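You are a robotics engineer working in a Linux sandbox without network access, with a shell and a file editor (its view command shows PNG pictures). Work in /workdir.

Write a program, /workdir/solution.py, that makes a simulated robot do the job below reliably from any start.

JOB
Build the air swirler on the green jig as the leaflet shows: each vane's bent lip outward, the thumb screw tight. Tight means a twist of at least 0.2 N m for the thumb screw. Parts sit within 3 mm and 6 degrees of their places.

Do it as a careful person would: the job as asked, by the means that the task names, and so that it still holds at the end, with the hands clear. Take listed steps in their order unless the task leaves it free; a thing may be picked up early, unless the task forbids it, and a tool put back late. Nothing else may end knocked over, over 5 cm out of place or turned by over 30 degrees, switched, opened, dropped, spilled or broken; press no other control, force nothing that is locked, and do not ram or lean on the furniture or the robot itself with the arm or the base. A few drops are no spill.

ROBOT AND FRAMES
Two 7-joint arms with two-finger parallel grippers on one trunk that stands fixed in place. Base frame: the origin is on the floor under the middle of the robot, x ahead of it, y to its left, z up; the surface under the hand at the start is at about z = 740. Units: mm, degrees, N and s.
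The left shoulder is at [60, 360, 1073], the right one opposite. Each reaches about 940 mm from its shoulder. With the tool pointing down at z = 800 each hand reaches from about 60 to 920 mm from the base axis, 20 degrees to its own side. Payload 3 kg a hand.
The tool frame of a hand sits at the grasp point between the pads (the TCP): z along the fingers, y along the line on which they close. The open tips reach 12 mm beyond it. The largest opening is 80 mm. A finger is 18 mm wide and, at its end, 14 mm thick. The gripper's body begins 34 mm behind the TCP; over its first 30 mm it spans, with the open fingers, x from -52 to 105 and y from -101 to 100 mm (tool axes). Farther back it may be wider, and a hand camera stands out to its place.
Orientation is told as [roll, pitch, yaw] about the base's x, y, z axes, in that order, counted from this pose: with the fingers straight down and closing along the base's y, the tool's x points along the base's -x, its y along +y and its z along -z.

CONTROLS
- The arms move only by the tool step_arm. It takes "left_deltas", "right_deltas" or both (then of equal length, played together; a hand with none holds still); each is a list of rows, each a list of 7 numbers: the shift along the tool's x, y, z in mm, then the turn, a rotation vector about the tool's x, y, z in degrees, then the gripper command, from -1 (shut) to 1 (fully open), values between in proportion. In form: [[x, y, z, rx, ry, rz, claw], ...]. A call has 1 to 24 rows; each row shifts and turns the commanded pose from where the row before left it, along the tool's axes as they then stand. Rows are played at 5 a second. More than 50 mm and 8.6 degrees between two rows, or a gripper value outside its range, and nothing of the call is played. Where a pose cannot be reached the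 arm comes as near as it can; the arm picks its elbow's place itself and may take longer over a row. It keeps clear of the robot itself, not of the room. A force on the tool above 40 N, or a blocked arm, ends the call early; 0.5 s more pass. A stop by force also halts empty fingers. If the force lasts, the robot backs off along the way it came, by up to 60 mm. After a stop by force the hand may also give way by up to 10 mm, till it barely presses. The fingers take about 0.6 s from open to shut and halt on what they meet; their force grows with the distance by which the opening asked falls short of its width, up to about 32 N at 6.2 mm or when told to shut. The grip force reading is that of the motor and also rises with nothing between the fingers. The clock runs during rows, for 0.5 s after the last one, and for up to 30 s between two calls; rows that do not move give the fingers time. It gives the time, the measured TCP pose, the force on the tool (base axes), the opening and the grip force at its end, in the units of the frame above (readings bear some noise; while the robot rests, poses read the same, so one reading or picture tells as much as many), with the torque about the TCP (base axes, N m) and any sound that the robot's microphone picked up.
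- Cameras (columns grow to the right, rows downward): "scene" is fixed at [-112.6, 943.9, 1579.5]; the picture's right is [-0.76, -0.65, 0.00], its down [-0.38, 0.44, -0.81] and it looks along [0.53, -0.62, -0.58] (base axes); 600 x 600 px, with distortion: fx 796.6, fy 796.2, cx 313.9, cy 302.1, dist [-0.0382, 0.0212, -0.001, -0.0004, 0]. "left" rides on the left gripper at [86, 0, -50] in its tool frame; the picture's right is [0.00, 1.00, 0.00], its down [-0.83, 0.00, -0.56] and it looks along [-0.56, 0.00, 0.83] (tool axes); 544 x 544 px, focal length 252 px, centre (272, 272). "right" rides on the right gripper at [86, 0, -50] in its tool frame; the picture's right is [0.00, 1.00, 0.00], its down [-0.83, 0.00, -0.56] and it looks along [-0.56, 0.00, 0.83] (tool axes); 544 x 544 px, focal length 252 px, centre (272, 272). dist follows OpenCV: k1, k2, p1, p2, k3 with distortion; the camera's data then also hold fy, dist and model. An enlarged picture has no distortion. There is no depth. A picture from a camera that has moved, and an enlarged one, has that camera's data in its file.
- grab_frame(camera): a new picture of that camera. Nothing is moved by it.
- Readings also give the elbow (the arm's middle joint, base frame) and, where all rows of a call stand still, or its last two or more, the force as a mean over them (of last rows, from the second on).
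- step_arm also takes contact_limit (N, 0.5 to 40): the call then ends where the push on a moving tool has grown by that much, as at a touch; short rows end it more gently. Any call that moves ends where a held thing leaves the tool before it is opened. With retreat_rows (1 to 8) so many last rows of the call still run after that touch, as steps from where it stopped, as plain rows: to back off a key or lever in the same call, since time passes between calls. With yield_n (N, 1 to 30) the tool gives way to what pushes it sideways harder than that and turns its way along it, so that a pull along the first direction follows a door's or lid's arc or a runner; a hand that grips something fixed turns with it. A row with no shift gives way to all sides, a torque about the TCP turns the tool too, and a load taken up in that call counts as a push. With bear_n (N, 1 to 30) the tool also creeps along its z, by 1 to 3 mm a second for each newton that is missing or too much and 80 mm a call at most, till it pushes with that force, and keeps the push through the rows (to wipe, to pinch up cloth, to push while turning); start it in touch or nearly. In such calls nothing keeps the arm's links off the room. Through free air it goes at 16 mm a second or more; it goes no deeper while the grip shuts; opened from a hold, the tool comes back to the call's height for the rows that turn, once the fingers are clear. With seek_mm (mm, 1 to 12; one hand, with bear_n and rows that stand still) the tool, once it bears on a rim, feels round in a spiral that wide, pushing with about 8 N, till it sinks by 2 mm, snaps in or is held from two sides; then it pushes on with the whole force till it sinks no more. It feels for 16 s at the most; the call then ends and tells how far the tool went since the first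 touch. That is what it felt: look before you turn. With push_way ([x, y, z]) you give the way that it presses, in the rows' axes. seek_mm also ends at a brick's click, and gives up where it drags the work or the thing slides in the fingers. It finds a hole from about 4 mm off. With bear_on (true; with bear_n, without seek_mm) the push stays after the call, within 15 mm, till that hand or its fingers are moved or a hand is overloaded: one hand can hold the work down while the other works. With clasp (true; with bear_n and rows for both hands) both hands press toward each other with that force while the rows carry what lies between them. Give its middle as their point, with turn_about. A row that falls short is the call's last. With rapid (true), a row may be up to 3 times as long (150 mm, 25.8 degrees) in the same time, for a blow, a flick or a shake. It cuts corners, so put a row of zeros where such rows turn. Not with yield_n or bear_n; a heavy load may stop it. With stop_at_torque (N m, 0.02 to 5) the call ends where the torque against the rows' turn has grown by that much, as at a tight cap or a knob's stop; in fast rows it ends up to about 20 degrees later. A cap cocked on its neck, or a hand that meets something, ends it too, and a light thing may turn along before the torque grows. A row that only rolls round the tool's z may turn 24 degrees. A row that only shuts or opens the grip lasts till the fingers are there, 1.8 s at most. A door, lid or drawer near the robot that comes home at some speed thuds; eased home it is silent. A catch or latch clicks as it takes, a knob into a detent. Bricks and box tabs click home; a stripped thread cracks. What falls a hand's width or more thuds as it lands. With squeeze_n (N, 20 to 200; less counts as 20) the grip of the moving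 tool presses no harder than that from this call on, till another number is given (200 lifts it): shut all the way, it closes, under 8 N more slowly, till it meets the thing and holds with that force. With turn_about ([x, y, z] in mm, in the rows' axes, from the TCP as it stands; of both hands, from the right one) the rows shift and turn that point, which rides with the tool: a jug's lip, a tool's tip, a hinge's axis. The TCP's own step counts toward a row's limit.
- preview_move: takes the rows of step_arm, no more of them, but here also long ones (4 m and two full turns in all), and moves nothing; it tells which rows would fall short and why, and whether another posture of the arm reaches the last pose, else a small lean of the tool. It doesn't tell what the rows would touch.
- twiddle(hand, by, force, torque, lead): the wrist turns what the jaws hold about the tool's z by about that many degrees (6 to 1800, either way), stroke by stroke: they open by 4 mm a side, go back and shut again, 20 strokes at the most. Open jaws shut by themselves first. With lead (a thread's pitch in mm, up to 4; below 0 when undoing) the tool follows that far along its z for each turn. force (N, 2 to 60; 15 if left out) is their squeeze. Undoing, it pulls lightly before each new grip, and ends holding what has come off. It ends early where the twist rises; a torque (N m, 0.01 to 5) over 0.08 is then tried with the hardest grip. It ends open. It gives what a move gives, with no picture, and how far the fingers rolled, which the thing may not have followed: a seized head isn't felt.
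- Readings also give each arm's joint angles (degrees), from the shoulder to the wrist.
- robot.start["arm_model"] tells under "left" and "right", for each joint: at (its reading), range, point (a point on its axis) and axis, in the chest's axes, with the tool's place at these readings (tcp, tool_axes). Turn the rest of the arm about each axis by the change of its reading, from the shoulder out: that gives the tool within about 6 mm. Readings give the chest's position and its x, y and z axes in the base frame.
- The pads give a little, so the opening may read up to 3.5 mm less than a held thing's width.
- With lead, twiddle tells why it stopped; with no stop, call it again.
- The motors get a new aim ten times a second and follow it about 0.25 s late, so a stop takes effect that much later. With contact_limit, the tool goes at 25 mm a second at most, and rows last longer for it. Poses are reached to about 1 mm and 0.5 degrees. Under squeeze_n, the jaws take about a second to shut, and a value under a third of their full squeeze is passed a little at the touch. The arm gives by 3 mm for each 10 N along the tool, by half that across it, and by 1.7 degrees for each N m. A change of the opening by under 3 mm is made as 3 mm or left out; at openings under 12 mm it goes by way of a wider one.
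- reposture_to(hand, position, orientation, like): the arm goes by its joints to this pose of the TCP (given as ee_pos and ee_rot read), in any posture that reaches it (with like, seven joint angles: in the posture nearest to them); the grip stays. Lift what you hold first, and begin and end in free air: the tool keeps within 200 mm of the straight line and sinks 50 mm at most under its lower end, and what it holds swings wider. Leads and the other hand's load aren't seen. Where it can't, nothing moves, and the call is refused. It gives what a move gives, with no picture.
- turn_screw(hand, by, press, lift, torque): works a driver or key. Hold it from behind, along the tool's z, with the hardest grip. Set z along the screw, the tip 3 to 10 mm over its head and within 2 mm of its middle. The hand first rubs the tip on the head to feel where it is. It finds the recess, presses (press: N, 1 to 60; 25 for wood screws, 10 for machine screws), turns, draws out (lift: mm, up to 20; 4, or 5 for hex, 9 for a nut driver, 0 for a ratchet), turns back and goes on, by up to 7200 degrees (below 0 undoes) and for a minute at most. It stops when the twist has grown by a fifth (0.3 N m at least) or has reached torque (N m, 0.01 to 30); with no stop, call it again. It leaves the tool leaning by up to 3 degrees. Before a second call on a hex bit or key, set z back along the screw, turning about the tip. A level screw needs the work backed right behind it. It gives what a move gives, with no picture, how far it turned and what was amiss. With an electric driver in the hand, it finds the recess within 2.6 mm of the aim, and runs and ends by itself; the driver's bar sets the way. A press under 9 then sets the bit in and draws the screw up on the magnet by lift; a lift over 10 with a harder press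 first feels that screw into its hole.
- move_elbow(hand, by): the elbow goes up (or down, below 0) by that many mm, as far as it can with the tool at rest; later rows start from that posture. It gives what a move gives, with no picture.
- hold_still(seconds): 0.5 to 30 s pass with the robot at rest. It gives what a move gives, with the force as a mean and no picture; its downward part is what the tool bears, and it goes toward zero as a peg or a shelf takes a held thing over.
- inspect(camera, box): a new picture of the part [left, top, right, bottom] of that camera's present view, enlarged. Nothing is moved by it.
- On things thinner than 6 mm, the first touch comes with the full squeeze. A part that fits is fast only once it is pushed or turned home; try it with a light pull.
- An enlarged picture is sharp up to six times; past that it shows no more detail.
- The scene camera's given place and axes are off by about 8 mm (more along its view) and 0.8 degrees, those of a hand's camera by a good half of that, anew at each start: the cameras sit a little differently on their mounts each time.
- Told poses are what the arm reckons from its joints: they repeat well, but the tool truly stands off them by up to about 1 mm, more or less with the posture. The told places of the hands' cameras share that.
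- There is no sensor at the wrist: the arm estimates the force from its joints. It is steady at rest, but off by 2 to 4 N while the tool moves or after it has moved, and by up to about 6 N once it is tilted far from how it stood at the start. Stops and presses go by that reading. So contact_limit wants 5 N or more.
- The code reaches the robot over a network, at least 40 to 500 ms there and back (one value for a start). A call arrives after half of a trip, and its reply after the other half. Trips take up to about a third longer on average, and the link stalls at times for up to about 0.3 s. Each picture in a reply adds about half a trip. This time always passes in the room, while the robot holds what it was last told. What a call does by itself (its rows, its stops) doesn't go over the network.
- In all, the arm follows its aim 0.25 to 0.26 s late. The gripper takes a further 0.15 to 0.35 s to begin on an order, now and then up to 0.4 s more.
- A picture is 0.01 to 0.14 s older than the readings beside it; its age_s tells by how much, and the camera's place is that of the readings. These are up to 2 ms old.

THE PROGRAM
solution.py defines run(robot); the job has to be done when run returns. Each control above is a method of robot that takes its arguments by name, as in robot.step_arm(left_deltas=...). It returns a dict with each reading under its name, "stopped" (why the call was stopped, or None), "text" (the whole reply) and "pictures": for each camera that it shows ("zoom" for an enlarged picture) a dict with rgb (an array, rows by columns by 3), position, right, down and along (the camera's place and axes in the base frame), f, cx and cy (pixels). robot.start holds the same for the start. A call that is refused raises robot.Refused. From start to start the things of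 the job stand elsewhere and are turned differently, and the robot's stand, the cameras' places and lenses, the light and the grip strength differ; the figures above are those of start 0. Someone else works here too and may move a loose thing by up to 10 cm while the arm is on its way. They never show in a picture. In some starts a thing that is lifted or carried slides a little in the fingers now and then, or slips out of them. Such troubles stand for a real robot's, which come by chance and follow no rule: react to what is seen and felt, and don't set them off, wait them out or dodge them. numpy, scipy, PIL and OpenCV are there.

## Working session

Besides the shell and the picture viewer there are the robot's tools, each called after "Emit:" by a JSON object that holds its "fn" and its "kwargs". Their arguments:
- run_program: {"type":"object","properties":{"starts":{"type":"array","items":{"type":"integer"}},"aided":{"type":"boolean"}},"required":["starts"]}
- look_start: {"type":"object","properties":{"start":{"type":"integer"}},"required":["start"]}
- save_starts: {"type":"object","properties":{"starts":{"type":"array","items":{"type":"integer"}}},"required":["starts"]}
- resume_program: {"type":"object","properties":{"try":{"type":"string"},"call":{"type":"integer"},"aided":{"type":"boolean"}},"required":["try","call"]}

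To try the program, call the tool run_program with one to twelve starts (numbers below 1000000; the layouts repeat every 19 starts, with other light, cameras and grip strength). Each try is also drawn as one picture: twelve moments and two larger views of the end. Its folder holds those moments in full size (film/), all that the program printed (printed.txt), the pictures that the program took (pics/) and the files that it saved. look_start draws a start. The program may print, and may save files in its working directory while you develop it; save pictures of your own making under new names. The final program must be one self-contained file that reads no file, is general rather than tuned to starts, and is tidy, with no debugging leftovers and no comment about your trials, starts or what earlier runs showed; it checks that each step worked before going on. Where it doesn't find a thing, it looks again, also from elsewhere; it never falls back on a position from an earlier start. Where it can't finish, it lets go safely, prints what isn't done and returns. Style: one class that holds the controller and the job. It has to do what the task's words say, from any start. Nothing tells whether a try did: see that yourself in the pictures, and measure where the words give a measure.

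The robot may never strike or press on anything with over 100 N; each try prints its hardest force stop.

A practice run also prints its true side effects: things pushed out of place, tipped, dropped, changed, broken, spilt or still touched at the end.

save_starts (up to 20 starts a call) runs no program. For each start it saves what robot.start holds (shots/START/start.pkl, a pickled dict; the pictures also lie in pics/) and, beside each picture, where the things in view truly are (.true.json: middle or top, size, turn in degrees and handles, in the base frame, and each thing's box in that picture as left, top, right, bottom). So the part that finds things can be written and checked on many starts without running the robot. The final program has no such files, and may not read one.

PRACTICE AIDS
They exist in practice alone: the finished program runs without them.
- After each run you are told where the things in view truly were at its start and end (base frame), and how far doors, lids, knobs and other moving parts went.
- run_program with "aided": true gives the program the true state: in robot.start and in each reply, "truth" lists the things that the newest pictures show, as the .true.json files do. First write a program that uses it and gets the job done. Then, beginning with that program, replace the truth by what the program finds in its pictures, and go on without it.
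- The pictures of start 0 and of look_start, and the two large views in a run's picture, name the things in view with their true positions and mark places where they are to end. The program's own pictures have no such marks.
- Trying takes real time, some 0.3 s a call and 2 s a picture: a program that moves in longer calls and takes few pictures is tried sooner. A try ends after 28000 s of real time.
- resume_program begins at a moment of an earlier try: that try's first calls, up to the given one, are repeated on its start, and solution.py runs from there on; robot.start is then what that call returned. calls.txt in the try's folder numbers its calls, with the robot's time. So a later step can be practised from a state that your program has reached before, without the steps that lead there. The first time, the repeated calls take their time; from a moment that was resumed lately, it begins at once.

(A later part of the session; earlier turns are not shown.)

```bash
cd /workdir && ls && wc -l src/*.py dev/*.py && cat src/00_head.py src/05_shapes.py src/10_models.py src/12_grips.py
```

```text
dev
mont.py
pics
runs
shots
solution.py
src
start0
    67 src/00_head.py
   128 src/05_shapes.py
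    82 src/10_models.py
    42 src/12_grips.py
   129 src/15_vision.py
    85 src/17_survey.py
   149 src/20_motion.py
    25 src/25_pictures.py
   151 src/30_world.py
   206 src/40_handling.py
   133 src/50_job.py
   163 dev/ba.py
    62 dev/base.py
    52 dev/collect.py
     9 dev/core.py
    27 dev/e1.py
    27 dev/e2.py
    26 dev/e3.py
    38 dev/e4.py
    12 dev/exp.py
    19 dev/g1.py
    21 dev/g2.py
     9 dev/g3.py
    42 dev/g4.py
    39 dev/g5.py
    16 dev/g6.py
    59 dev/g7.py
    74 dev/harness.py
    25 dev/jigs.py
    27 dev/t1.py
    26 dev/t2.py
    20 dev/t3.py
    12 dev/tile.py
    22 dev/util.py
  2024 total
"""Builds the air swirler on the green jig: back plate, six vanes, shroud plate, flame cone, thumb screw.

Poses are 4 x 4 matrices in the base frame; lengths are in mm and angles in degrees.
"""
import functools
import itertools
import math
from types import SimpleNamespace

import cv2
import numpy as np
from scipy import ndimage
from scipy.sparse.csgraph import shortest_path
from scipy.spatial import ConvexHull
from scipy.spatial.transform import Rotation

HANDS = ("left", "right")
inv = np.linalg.inv
norm = np.linalg.norm


def shift(x=0.0, y=0.0, z=0.0):
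    pose = np.eye(4)
    pose[:3, 3] = x, y, z
    return pose


def turn(x=0.0, y=0.0, z=0.0):
    """The pose that turns by a rotation vector."""
    pose = np.eye(4)
    pose[:3, :3] = cv2.Rodrigues(np.radians([float(x), float(y), float(z)]))[0]
    return pose


def frame(x_axis, y_axis, z_axis, origin):
    pose = np.eye(4)
    pose[:3] = np.column_stack([x_axis, y_axis, z_axis, origin])
    return pose


def placed(pose, points):
    return np.asarray(points, float) @ pose[:3, :3].T + pose[:3, 3]


def unit(vectors):
    vectors = np.asarray(vectors, float)
    return vectors / np.maximum(norm(vectors, axis=-1, keepdims=True), 1e-9)


def rotation_vector(pose):
    return Rotation.from_matrix(pose[:3, :3]).as_rotvec(degrees=True)


def heading(pose):
    return math.degrees(math.atan2(pose[1, 0], pose[0, 0]))


def lean(pose):
    return math.degrees(math.acos(min(1.0, abs(pose[2, 2]))))


def wrapped(angle, period=360.0):
    return (angle + period / 2) % period - period / 2


DOWN = turn(y=180)
MOUNT = frame([0, 1, 0], [-0.8265, 0, -0.5629], [-0.5629, 0, 0.8265], [86, 0, -50.2])


# ------------------------------------------------------------------------------------------------ shapes
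# An edge sample is a row of: point, direction along the edge, direction toward its brighter side (zero: either).

def line(start, end, count, brighter=(0, 0, 0)):
    start, end = np.array(start, float), np.array(end, float)
    points = start + (end - start) * ((np.arange(count) + 0.5) / count)[:, None]
    return np.hstack([points, np.tile([*unit(end - start), *brighter], (count, 1))])


def ring(radius, z, count):
    angles = (np.arange(count) + 0.5) * 2 * np.pi / count
    return np.column_stack([radius * np.cos(angles), radius * np.sin(angles), np.full(count, float(z))])


def circle(radius, z, count, inside):
    """Edge samples round a disc that is brighter (inside 1) or darker (-1) than its surroundings."""
    out = ring(1.0, 0.0, count)
    return np.hstack([ring(radius, z, count), np.cross([0, 0, 1], out), -inside * out])


def oblong(length, width, z, counts, inside):
    x, y = length / 2, width / 2
    return np.vstack([line([0.4 - x, side * y, z], [x - 0.4, side * y, z], counts[0], [0, -side * inside, 0])
                      for side in (-1, 1)]
                     + [line([side * x, 0.6 - y, z], [side * x, y - 0.6, z], counts[1], [-side * inside, 0, 0])
                        for side in (-1, 1)])


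def carried(pose, edges):
    return np.hstack([placed(pose, edges[:, :3]), edges[:, 3:6] @ pose[:3, :3].T, edges[:, 6:] @ pose[:3, :3].T])


def sixfold(*edges):
    return np.vstack([carried(turn(z=60 * k), np.vstack(edges)) for k in range(6)])


def corners(xs, ys, zs):
    return np.stack(np.meshgrid(xs, ys, zs, indexing="ij"), -1).reshape(-1, 3).astype(float)


def solid(*points):
    """The convex hull of points: its planes, and its edges with the two faces that meet there."""
    hull = ConvexHull(np.vstack(points))
    ends, faces = [], []
    for i, j in np.ndindex(hull.neighbors.shape):
        k = hull.neighbors[i, j]
        if i < k and hull.equations[i, :3] @ hull.equations[k, :3] < 0.9999:
            ends.append(hull.points[np.delete(hull.simplices[i], j)])
            faces.append(hull.equations[[i, k]])
    return SimpleNamespace(planes=np.unique(hull.equations.round(4), axis=0), ends=np.array(ends),
                           faces=np.array(faces), points=hull.points[hull.vertices])


def lathed(*profile, at=np.eye(4), sides=36):
    return solid(*[placed(at, ring(radius, z, sides)) for radius, z in profile])


def distance(part, points):
    """About how far points lie outside a solid."""
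    return (points @ part.planes[:, :3].T + part.planes[:, 3]).max(1)


def along_edges(ends, spacing):
    """Points spaced along straight edges, and the edges' directions there."""
    ways = ends[:, 1] - ends[:, 0]
    counts = np.maximum(1, np.round(norm(ways, axis=1) / spacing)).astype(int)
    index = np.repeat(np.arange(len(counts)), counts)
    shares = (np.arange(len(index)) - np.repeat(np.cumsum(counts) - counts, counts) + 0.5) / counts[index]
    return ends[index, 0] + ways[index] * shares[:, None], unit(ways[index])


def skin(solids, spacing):
    """Points spread over the surfaces of solids."""
    found = []
    for part in solids:
        grid = corners(*[np.linspace(low, high, math.ceil((high - low) / spacing) + 1)
                         for low, high in zip(part.points.min(0), part.points.max(0))])
        depth = distance(part, grid)
        found += [part.points, grid[(depth < 0.02) & (depth > -0.6 * spacing)]]
        if len(part.ends) < 40:
            found.append(along_edges(part.ends, spacing)[0])
    return np.vstack(found)


def creases(solids, spacing):
    """Edge samples along the edges of solids, except where they join."""
    found = []
    for part in solids:
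        points, along = along_edges(part.ends, spacing)
        free = np.all([distance(other, points) > 0.25 for other in solids if other is not part], axis=0)
        found.append(np.hstack([points, along, 0 * along])[free])
    return np.vstack(found)


def shape(solids, *marks, tint="light", outline=None, grain=6.0):
    """A thing's solids and the edges that show on it; its outline counts if it is told as brighter (1) or either (0)."""
    points = skin(solids, grain)
    middle = (points.min(0) + points.max(0)) / 2
    return SimpleNamespace(solids=solids, marks=np.vstack([np.zeros((0, 9)), *marks]), tint=tint, outline=outline,
                           points=points, middle=middle, radius=norm(points - middle, axis=1).max())


def crosses(solids, starts, ends, slack=0.0):
    """Which of the straight lines pass through one of the solids, grown by slack."""
    hit = np.zeros(len(starts), bool)
    for part in solids:
        depth = starts @ part.planes[:, :3].T + part.planes[:, 3] - slack
        rate = (ends - starts) @ part.planes[:, :3].T
        share = -depth / np.where(np.abs(rate) < 1e-9, 1e-9, rate)
        enter = np.where(rate < -1e-9, share, 0).max(1)
        leave = np.where(rate >= -1e-9, share, 1).min(1)
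        hit |= np.maximum(enter, 0) < np.minimum(leave, 1)
    return hit


def outline_edges(model, eye):
    """Edge samples along the outline of a shape as it is seen from a point."""
    found = []
    for part in model.solids:
        front = part.faces[..., :3] @ eye + part.faces[..., 3] > 0
        points, along = along_edges(part.ends[front[:, 0] != front[:, 1]], 1.5)
        out = unit(np.cross(along, points - eye))
        out *= np.sign(np.sum(out * (points - part.points.mean(0)), axis=1))[:, None]
        free = ~crosses(model.solids, eye + 3 * (points + 0.5 * out - eye), eye)
        found.append(np.hstack([points, along, -model.outline * out])[free])
    return np.vstack(found)


# ------------------------------------------------------------------------------------------------ the things
# Each has its origin under its middle, but a vane at the root of its lower tab, with x toward the lip,
# and the screw in the middle of its head, with x toward the tip.

TABLE = 740.0
PLATE_SLOTS = [turn(z=18 + 60 * k) @ shift(41.28, 0, 10) @ turn(z=52) for k in range(6)]
COMB_SLOTS = [shift(36.1 * (k - 2.5), 0, 11) @ turn(z=90) for k in range(6)]
VANE_SOLIDS = [
    solid(corners([-14.85, 12.3], [-1.5, 1.5], [0, 35.6])),
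    solid(placed(shift(12.26) @ turn(z=32.1), corners([0, 11.1], [-1.5, 1.5], [0, 35.6]))),
    solid(corners([-5.05, 5.05], [-1.5, 1.5], [35.6, 40.7]), corners([-3.9, 3.9], [-0.45, 0.45], [43.0])),
    solid(corners([-10, 10], [-1.5, 1.5], [-6.1, 0]), corners([-9.2, 9.2], [-0.7, 0.7], [-7.4]))]
TO_TIP = turn(y=90)
MODELS = {
    "jig": shape(
        [solid(corners([-70.4, 70.4], [-75.5, 75.5], [0, 9.3]), corners([-67.9, 67.9], [-73, 73], [11.9])),
         *[lathed((3.5, 12), (3.5, 19), (2.15, 21.4), at=shift(y=y), sides=12) for y in (-56.3, 56.3)]],
        *[carried(shift(x, y), circle(4.49, 12.25, 16, 1)) for x in (-61.3, 61.3) for y in (-66.33, 66.33)],
        *[carried(shift(y=y), circle(2.15, 21.43, 8, 1)) for y in (-56.3, 56.3)],
        oblong(140.76, 150.94, 9.3, (10, 10), 0), grain=15),
    "back plate": shape(
        [lathed((65.5, 0), (65.5, 10)), lathed((13.1, 10), (13.1, 46.5)), lathed((9, 46), (9, 62), (7.2, 65.5))],
        circle(65.5, 10, 90, 1), circle(4.31, 63.8, 12, -1),
        sixfold(carried(shift(56.39), circle(3.95, 10, 14, -1)),
                carried(PLATE_SLOTS[0], oblong(21.0, 3.68, 0, (5, 1), -1))), grain=8),
    "shroud plate": shape(
        [lathed((65.45, 0), (65.45, 2.3)), lathed((15, 2.3), (15, 14))],
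        circle(65.45, 2.3, 90, 1), circle(9.55, 12.17, 20, -1),
        sixfold(carried(turn(z=2.04) @ shift(24.15), circle(5.39, 2.3, 12, -1)),
                carried(PLATE_SLOTS[0], oblong(12.86, 5.03, -7.7, (4, 2), -1))), grain=8),
    "comb": shape([solid(corners([-108.4, 108.4], [-26.25, 26.25], [0, 11]))],
                  oblong(216.8, 52.5, 11, (45, 16), 1), grain=12),
    "vane": shape(VANE_SOLIDS, creases(VANE_SOLIDS, 1.0), grain=4),
    "flame cone": shape([lathed((24.13, 10), (24.13, 21.1)), lathed((13, 0), (13, 10))],
                        circle(24.13, 21.15, 60, 1)),
    "thumb screw": shape(
        [lathed((13.2, -6.5), (14, -5.7), (14, 5.2), (13.2, 6), at=TO_TIP), lathed((7.8, 5.9), (7.8, 15.4), at=TO_TIP),
         lathed((3.8, 15), (3.8, 35.5), (2.3, 37.6), at=TO_TIP)], tint="warm", outline=1),
    "block": shape([solid(corners([-22, 22], [-22, 22], [0, 29]))], oblong(44, 44, 29, (14, 14), 1), grain=12),
    "leaflet": shape(
        [solid(corners([0, 193], [-210, 210], [0]), corners([0], [-210, 210], [4]),
               corners([193], [-210, 210], [268]))],
        line([0, -205, 4], [0, 205, 4], 60, [1, 0, 1]),
        *[line([0, y, 4], [58, y, 83], 14, [0, -y, 0]) for y in (-210, 210)], grain=60)}


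@functools.lru_cache(maxsize=64)
def gripper(opening):
    """The hand in the tool frame, at an opening."""
    half = opening / 2
    fingers = []
    for side in (-1, 1):
        def band(x, inner, outer, z):
            return corners([-x, x], [side * (half + inner), side * (half + outer)], [z])
        fingers += [solid(band(9.2, 0, 14.5, -6), band(9.2, 0, 14.5, 9.5), band(7, 0, 14.5, 12)),
                    solid(band(9.2, 8, 15, -6), band(12, 17, 27, -24), band(12, 17, 28, -36))]
    body = [solid(corners([-30, 30], [-102, 102], [-100, -33])), solid(corners([-54, 90], [-24, 24], [-100, -70])),
            solid(corners([-54, -25], [-24, 24], [-70, -43])),
            solid(placed(MOUNT, corners([-25, 25], [-23, 23], [-27, 1]))), lathed((52, -280), (52, -100), sides=12)]
    model = shape(fingers + body[:1], grain=40)
    model.points = np.vstack([skin(fingers, 3.0), skin(body[:4], 9.0), skin(body[4:], 25.0)])
    return model


def finger_marks(opening):
    """The edges that show on the fingers, in the frame in which the hand's camera is told to sit."""
    marks = []
    for side in (-1, 1):
        def edge(start, end, count, brighter):
            start, end = [(x, side * (opening / 2 + y), z) for x, y, z in (start, end)]
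            return line(start, end, count, np.multiply(brighter, [1, side, 1]))
        marks += [edge((9.23, 9.43, -4), (9.23, 9.43, 7.5), 12, (0, 1, 0)),
                  edge((7.15, 2, 10.65), (7.15, 8, 10.65), 5, (0, 0, 1)),
                  edge((7.15, 10.6, 10.65), (7.15, 13.2, 10.65), 3, (0, 0, -1)),
                  edge((9.13, 14.45, -4), (9.13, 14.37, 7.5), 10, (0, -1, 0)),
                  edge((-7, 8.03, -6.64), (7, 8.03, -6.64), 10, (0, 1, 0)),
                  edge((-8.7, 1.5, -6.04), (-8.7, 7, -6.04), 6, (-1, 0, 0)),
                  edge((9.83, 16.84, -9), (9.83, 22.79, -18), 8, (0, -1, 0)),
                  edge((-9.01, 8.95, -8), (-9.01, 13.2, -16), 8, (0, 1, 0))]
    return SimpleNamespace(solids=[], marks=carried(inv(MOUNT), np.vstack(marks)), tint="light", outline=None)


def grips(point, spins, tilts, width, opening, floor=-math.inf):
    """Ways to hold a thing: the tool's poses in its frame, with the pads' middle at a point or raised off a floor."""
    found = []
    for spin, tilt in itertools.product(spins, tilts):
        pose = shift(*point) @ turn(z=spin) @ DOWN @ turn(y=tilt) @ shift(z=-3.25)
        lowest = placed(pose, [[-7, 0, 12], [7, 0, 12], [-9.2, 0, 9.5], [9.2, 0, 9.5]])[:, 2].min()
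        found.append(SimpleNamespace(pose=shift(z=max(0.0, floor - lowest)) @ pose, tilt=abs(tilt), width=width,
                                     opening=opening))
    return found


VANES = [f"vane {k + 1}" for k in range(6)]
ALL_ROUND = range(0, 360, 15)
LEANS = (0, 15, -15, 30, -30, 45)
GRIPS = {
    "back plate": grips((0, 0, 35.8), ALL_ROUND, (0, 10, -10, 20, -20, 30), 26.2, 46),
    "shroud plate": grips((0, 0, 12), ALL_ROUND, (0, 10, -10, 20), 30, 48, floor=3.9),
    "flame cone": grips((0, 0, 15.5), ALL_ROUND, LEANS, 48.3, 64),
    "vane": [grip for tilt in (0, 8, -8, 16, -16, 24, -24, 32, -32, 40)
             for grip in grips((0.5 - 0.09 * abs(tilt), 0, 24.3), (0, 180), [tilt], 3, 22)],
    "thumb screw": grips((0, 0, 0), (180,), (45, 55), 28, 42),
    "standing screw": grips((0, 0, 4.5), ALL_ROUND, (0,), 28, 42),
    "lying screw": grips((0, 0, 0), (0, 180), LEANS, 28, 42) + grips((15.5, 0, 0), (90, 270), LEANS, 44, 58)}

# Where a part goes: what it sits on, its possible poses there, and from how high it is guided by that.
SEATS = {
    "back plate": ("jig", [shift(z=12) @ turn(z=30 + 60 * k) for k in range(6)], 9.5),
    "shroud plate": ("back plate", [shift(z=46) @ turn(z=60 * k) for k in range(6)], 19.5),
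    "flame cone": ("shroud plate", [shift(z=12) @ turn(z=spin) for spin in ALL_ROUND], 8.0),
    "thumb screw": ("flame cone", [shift(z=40) @ turn(z=spin) @ TO_TIP for spin in ALL_ROUND], 11.0)}
TAB = 7.4
STANDOFF = shift(z=-75)
HIGH = 1050.0
PARKED = {"left": shift(420, 480, HIGH) @ DOWN, "right": shift(420, -480, HIGH) @ DOWN}
LOOKOUTS = [(hand, shift(x, y, HIGH) @ DOWN) for hand, x, y in (
    ("left", 520, 380), ("left", 720, 380), ("left", 720, 110), ("left", 520, 110),
    ("right", 520, -330), ("right", 720, -330), ("right", 720, -90), ("right", 520, -90))]
MORE_LOOKOUTS = [(hand, shift(x, side * y, HIGH) @ turn(z=side * yaw) @ DOWN)
                 for x, y, yaw in ((400, 240, 0), (780, 230, 0), (620, 0, 60), (620, 420, -70), (620, 520, 0))
                 for hand, side in (("left", 1), ("right", -1))]
```

```bash
cd /workdir && cat src/20_motion.py src/25_pictures.py src/30_world.py
```

```text
class SwirlerJob:
    """The controller of both arms and the job that they do."""

    def __init__(self, robot):
        self.robot = robot
        self.reading = dict(robot.start)
        self.claw = {hand: 1.0 for hand in HANDS}
        self.aim = {hand: self.tool(hand) for hand in HANDS}
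        self.arm = {hand: self.read_arm_model(hand) for hand in HANDS}
        self.lens = robot.start["pictures"]
        self.mount = {hand: MOUNT for hand in HANDS}
        self.models = {**MODELS, **{name: MODELS["vane"] for name in VANES}}
        self.place = {}
        self.ever = {kind: np.zeros(CELLS.shape[:2], bool) for kind in ("bare", "blue", "yellow")}
        self.done = []

    # ---------------------------------------------------------------- kinematics

    def read_arm_model(self, hand):
        model = self.robot.start["arm_model"][hand]
        chest = frame(*self.robot.start["chest axes"], self.robot.start["chest position"])
        return SimpleNamespace(
            at=np.array(model["at"]), limits=np.array(model["range"]), points=placed(chest, model["point"]),
            axes=unit(np.array(model["axis"]) @ chest[:3, :3].T),
            tool=chest @ frame(*unit(model["tool_axes"]), model["tcp"]),
            side=1.0 if hand == "left" else -1.0)

    def forward(self, hand, joints):
        """The tool's pose at these joint angles, and its Jacobian per degree."""
        arm = self.arm[hand]
        rot, offset = np.eye(3), np.zeros(3)
        axes, points = np.empty((7, 3)), np.empty((7, 3))
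        for i, angle in enumerate(np.radians(joints - arm.at)):
            axes[i], points[i] = rot @ arm.axes[i], rot @ arm.points[i] + offset
            rot = rot @ cv2.Rodrigues(arm.axes[i] * angle)[0]
            offset = points[i] - rot @ arm.points[i]
        pose = frame(*rot.T, offset) @ arm.tool
        return pose, np.vstack([np.radians(np.cross(axes, pose[:3, 3] - points).T), axes.T])

    def rough_posture(self, hand, pose):
        """A first guess at the joint angles for a pose, and at the mm of reach left over."""
        arm = self.arm[hand]
        wrist = placed(pose, [0, 0, -207]) - arm.points[0]
        azimuth = math.degrees(math.atan2(wrist[1], wrist[0]))
        roll = arm.side * (math.degrees(math.atan2(-pose[0, 1], pose[1, 1])) - azimuth)
        return (np.array([-arm.side * azimuth, 35, 0, 90, 0, 55, roll]),
                719 - math.hypot(norm(wrist[:2]) - 88, wrist[2]))

    def strain(self, hand, pose):
        """How awkward a pose is for the arm; infinite if it is plainly out of reach."""
        joints, spare = self.rough_posture(hand, pose)
        if spare < -15:
            return math.inf
        return 0.3 * max(0.0, 35 - spare) + (wrapped(joints[6] - self.arm[hand].limits[6].mean()) / 55) ** 2

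    def posture(self, hand, pose):
        """The elbow-up joint angles for a pose and the mm of reach left over; no angles if it is out of reach."""
        arm = self.arm[hand]
        joints, spare = self.rough_posture(hand, pose)
        if spare < -25:
            return None, spare
        free = [0, 1, 3, 4, 5, 6]
        for _ in range(25):
            now, jacobian = self.forward(hand, joints)
            error = np.r_[pose[:3, 3] - now[:3, 3], np.degrees(cv2.Rodrigues(pose[:3, :3] @ now[:3, :3].T)[0][:, 0])]
            if norm(error) < 0.3:
                break
            step = np.linalg.lstsq(jacobian[:, free], error, rcond=1e-4)[0]
            joints[free] += step * min(1.0, 25 / np.abs(step).max())
            joints[3] = max(joints[3], 28.0)
        else:
            return None, min(spare, -1.0)
        middle = arm.limits[6].mean()
        joints[6] = middle + wrapped(joints[6] - middle)
        spare = 719.3 - math.sqrt(326.6 ** 2 + 392.8 ** 2 + 2 * 326.6 * 392.8 * math.cos(math.radians(joints[3] - 26.8)))
        inside = (joints > arm.limits[:, 0] + 6) & (joints < arm.limits[:, 1] - 6)
        return (joints if inside.all() else None), spare

    def reaches(self, hand, pose, spare=3.0):
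        joints, left_over = self.posture(hand, pose)
        return joints is not None and left_over >= spare

    # ---------------------------------------------------------------- controls

    def call(self, control, **arguments):
        reply = getattr(self.robot, control)(**arguments)
        if "time_s" in reply:
            self.reading = reply
        return reply

    def tool(self, hand):
        pose = shift(*self.reading[hand + "_ee_pos"])
        pose[:3, :3] = Rotation.from_euler("xyz", self.reading[hand + "_ee_rot"], degrees=True).as_matrix()
        return pose @ DOWN

    def opening(self, hand):
        return self.reading[hand + "_opening"]

    def force(self, hand):
        return np.array(self.reading.get(hand + "_mean force", self.reading[hand + "_ft_force"]))

    def path(self, hand, start, goal, stride, swing):
        """Poses along the straight line, with the wrist rolling the way that its joint range allows."""
        axis = np.cross(start[:3, 2], goal[:3, 2])
        tilt = unit(axis) * math.degrees(math.atan2(norm(axis), start[:3, 2] @ goal[:3, 2]))
        roll = heading(inv(turn(*tilt) @ start) @ goal)
        if abs(roll) > 15:
            first, last = self.posture(hand, start)[0], self.posture(hand, goal)[0]
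            if last is not None:
                side, wrist = self.arm[hand].side, self.reading[hand + "_joint angles"][6]
                if first is not None and abs(wrapped(first[6] - wrist)) > 60:
                    wrist = first[6]
                roll += 360 * round((side * (wrist - last[6]) - roll) / 360)
        way = goal[:3, 3] - start[:3, 3]
        count = max(1, math.ceil(max(norm(way) / stride, math.hypot(norm(tilt), roll) * 1.05 / swing)))
        poses = []
        for share in np.arange(1, count + 1) / count:
            pose = turn(*(tilt * share)) @ start @ turn(z=roll * share)
            pose[:3, 3] = start[:3, 3] + way * share
            poses.append(pose)
        return poses

    def play(self, hand, poses, **options):
        """Plays the poses as rows; False if the call was stopped or fell short."""
        rows, last = [], self.aim[hand]
        for pose in poses:
            step = inv(last) @ pose
            rows.append([*map(float, step[:3, 3]), *map(float, rotation_vector(step)), self.claw[hand]])
            last = pose
        for i in range(0, len(rows), 24):
            reply = self.call("step_arm", **{hand + "_deltas": rows[i:i + 24]}, **options)
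            if reply["stopped"] or "out of reach" in reply["text"]:
                self.aim[hand] = self.tool(hand)
                return False
        self.aim[hand] = last
        return True

    def move(self, hand, *goals, stride=45.0, swing=8.0, rest=2, **options):
        poses, start = [], self.aim[hand]
        for goal in goals:
            poses += self.path(hand, start, goal, stride, swing)
            start = goal
        return self.play(hand, poses + [start] * rest, **options)

    def set_opening(self, hand, opening, rest=1, **options):
        self.claw[hand] = float(np.clip(opening / 40 - 1, -1, 1))
        return self.play(hand, [self.aim[hand]] * (1 + rest), **options)

    # ---------------------------------------------------------------- pictures

    def as_view(self, picture, hand):
        told = frame(picture["right"], picture["down"], picture["along"], picture["position"])
        told[:3, :3] = Rotation.from_matrix(told[:3, :3]).as_matrix()
        tool = told @ inv(MOUNT)
        return SimpleNamespace(
            rgb=np.asarray(picture["rgb"]), f=picture["f"], centre=np.array([picture["cx"], picture["cy"]]) - 0.5,
            hand=hand, tool=tool, camera=tool @ self.mount[hand], opening=self.opening(hand), cache={})

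    def snap(self, hand):
        return self.as_view(self.call("grab_frame", camera=hand)["pictures"][hand], hand)

    def zoom(self, hand, points):
        """An enlarged picture that just holds these points."""
        lens = self.lens[hand]
        local = placed(inv(self.tool(hand) @ self.mount[hand]), points)
        pixels = local[:, :2] / np.maximum(local[:, 2:], 10) * lens["f"] + [lens["cx"], lens["cy"]]
        size = lens["rgb"].shape[0]
        low, high = np.clip(pixels.min(0), 0, size), np.clip(pixels.max(0), 0, size)
        side = int(np.clip((high - low).max() + 8, size / 6, size - 2))
        corner = np.clip(np.round((low + high - side) / 2), 0, size - side).astype(int).tolist()
        reply = self.call("inspect", camera=hand, box=[*corner, corner[0] + side, corner[1] + side])
        return self.as_view(reply["pictures"]["zoom"], hand)

    # ---------------------------------------------------------------- what stands where

    def pose(self, name):
        """The pose of a thing; each has its place in the base frame (None), on another thing or in a hand."""
        if name is None:
            return np.eye(4)
        if name in HANDS:
            return self.tool(name)
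        base, relative = self.place[name]
        return self.pose(base) @ relative

    def put(self, name, base, pose):
        self.place[name] = base, inv(self.pose(base)) @ pose

    def resting(self, name, seen):
        """The thing's known pose, moved level to where it was seen."""
        known = self.pose(name)
        about = shift(*known[:3, 3])
        return shift(*(seen - known)[:2, 3]) @ about @ turn(z=heading(seen @ inv(known))) @ inv(about) @ known

    def update(self, name, seen):
        self.put(name, self.place[name][0], self.resting(name, seen))

    def on(self, base):
        return [name for name, (under, _) in self.place.items() if under == base]

    def things(self, *skip):
        return [(self.models[name], self.pose(name)) for name in self.place if name not in skip]

    def clear(self, points, things, margin):
        """Whether points keep that far from the table and the things."""
        if points[:, 2].min() < TABLE + margin:
            return False
        for model, pose in things:
            near = points[norm(points - placed(pose, model.middle), axis=1) < model.radius + margin]
            if len(near) and any(distance(part, placed(inv(pose), near)).min() < margin for part in model.solids):
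                return False
        return True

    # ---------------------------------------------------------------- seeing

    def fit(self, view, name, start, spread, span=0.0, swing=0.0, step=2.0, plane=None):
        """The pose near start at which a thing fits a picture best, and how well it does."""
        model = self.models[name]
        around = self.things(name) + [(gripper(round(view.opening)), view.tool)]
        if span:
            start = sweep(view, model, start, shift(*start[:3, 3]) if plane is None else plane, span, swing, step, around)
        return refine([(view, model)], start, spread, around=around)

    def sighting(self, view, name, span=5.0, swing=4.0):
        """Where a picture shows a thing that should stand as before, or None."""
        round_thing = name == "flame cone"
        pose, quality = self.fit(view, name, self.pose(name), [4, 4, 0.8, 0.3, 0.3, 0.01 if round_thing else 3],
                                 span, 0 if round_thing else swing, 1.5)
        if quality < (0.5 if name == "thumb screw" else 0.6):
            return None
        self.update(name, pose)
        return pose

    def close_up(self, hand, *names, margin=8.0):
        points = np.vstack([placed(self.pose(name), self.models[name].points) for name in names])
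        return self.zoom(hand, (points[:, None] + corners(*[[-margin, margin]] * 2, [0])).reshape(-1, 3))

    def calibrate(self, hand):
        """Finds how the hand's camera really sits, from close pictures of the fingers."""
        for pitch in (25, 0, 40):
            self.travel(hand, shift(*PARKED[hand][:3, 3]) @ turn(y=pitch) @ DOWN)
            views = []
            for opening, spans in ((3, [(-22, 22)]), (80, [(-64, -36), (36, 64)])):
                self.set_opening(hand, opening)
                views += [self.zoom(hand, placed(self.tool(hand), corners([-9, 9], span, [-16, 16]))) for span in spans]
            mount, quality = find_mount(views)
            if quality > 0.8:
                self.mount[hand] = mount
                return
        raise RuntimeError(f"the {hand} camera could not be calibrated")

    def identify(self, hand, name, guess):
        """Checks a guess in a close picture and notes the thing's place if it is right."""
        model = self.models[name]
        if name == "leaflet":
            view = self.zoom(hand, placed(guess, corners([-20, 60], [-240, 240], [0, 60])))
        else:
            size = norm(model.points[:, :2], axis=1).max() + 14
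            view = self.zoom(hand, placed(guess, np.vstack([ring(size, 0, 12), ring(size / 2, 45, 4)])))
        span, swing, step = {"leaflet": (36, 3, 3), "jig": (12, 8, 2), "comb": (24, 10, 3), "block": (24, 45, 3),
                             "flame cone": (20, 0, 2), "thumb screw": (24, 180, 3)}.get(name, (12, 30, 2))
        pose, quality = self.fit(view, name, guess, [5, 5, 0.8, 0.3, 0.3, 4 if swing else 0.01], span, swing, step)
        if quality < {"leaflet": 0.8, "thumb screw": 0.5}.get(name, 0.65):
            return False
        self.put(name, None, guess)
        self.update(name, pose)
        if name == "comb":
            self.count_vanes(view)
        return True

    def count_vanes(self, view):
        """Turns the comb's frame so that its vanes' lips point the way that they do in the picture."""
        if not any(name in self.place for name in VANES):
            for name, slot in zip(VANES, COMB_SLOTS):
                self.place[name] = "comb", slot
        comb, scores = self.pose("comb"), []
        for spin in (0, 180):
            self.put("comb", None, comb @ turn(z=spin))
            scores.append(sum(self.fit(view, name, self.pose(name), [0.5, 0.5, 0.5, 0.5, 0.5, 0.5])[1]
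                              for name in self.on("comb")))
        self.put("comb", None, comb @ turn(z=180 * int(np.argmax(scores))))

    def look_out(self, hand, pose, names):
        """Looks over the table from a pose; gives those of the things that it didn't find."""
        self.travel(hand, pose)
        mask = colour_map(self.snap(hand))
        for kind in self.ever:
            self.ever[kind] |= mask[kind]
        return [name for name in names
                if not any(self.vacant(guess) and self.identify(hand, name, guess) for guess in guesses(name, mask))]

    def vacant(self, pose):
        """Whether no large thing is known to stand there."""
        point = [[*pose[:2, 3], TABLE + 1.5]]
        return all(distance(model.solids[0], placed(inv(where), point))[0] > 0
                   for model, where in self.things("jig") if model.radius > 50)

    def survey(self):
        missing = ["leaflet", "jig", "back plate", "shroud plate", "comb", "flame cone", "thumb screw", "block"]
        for hand, pose in LOOKOUTS:
            missing = self.look_out(hand, pose, missing)
        for cells in patches((self.ever["blue"] | self.ever["yellow"]) & ~self.ever["bare"], 6000):
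            name = f"bin {len(self.place)}"
            rim = cv2.boxPoints(cv2.minAreaRect(cells[:, :2].astype("f4")))
            self.models[name] = shape([solid([[*corner, z] for corner in rim for z in (TABLE, TABLE + 125)])], grain=60)
            self.put(name, None, np.eye(4))
        for hand, pose in MORE_LOOKOUTS:
            if set(missing) - {"block"} and self.reaches(hand, pose):
                missing = self.look_out(hand, pose, missing)
        if set(missing) - {"block"}:
            raise RuntimeError("not found: " + ", ".join(missing))

    def find_again(self, name):
        """Searches the table for a thing that isn't where it was, from nearby first."""
        last = self.pose(name)
        riders = {rider: self.place.pop(rider) for rider in self.on(name)}
        del self.place[name]
        lookouts = sorted(LOOKOUTS + MORE_LOOKOUTS,
                          key=lambda lookout: norm((placed(lookout[1], [-40, 0, 0]) - last[:3, 3])[:2]))
        for hand, pose in lookouts:
            if self.reaches(hand, pose) and not self.look_out(hand, pose, [name]):
                self.place.update(riders)
                return
        raise RuntimeError(f"the {name} was not found again")
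```

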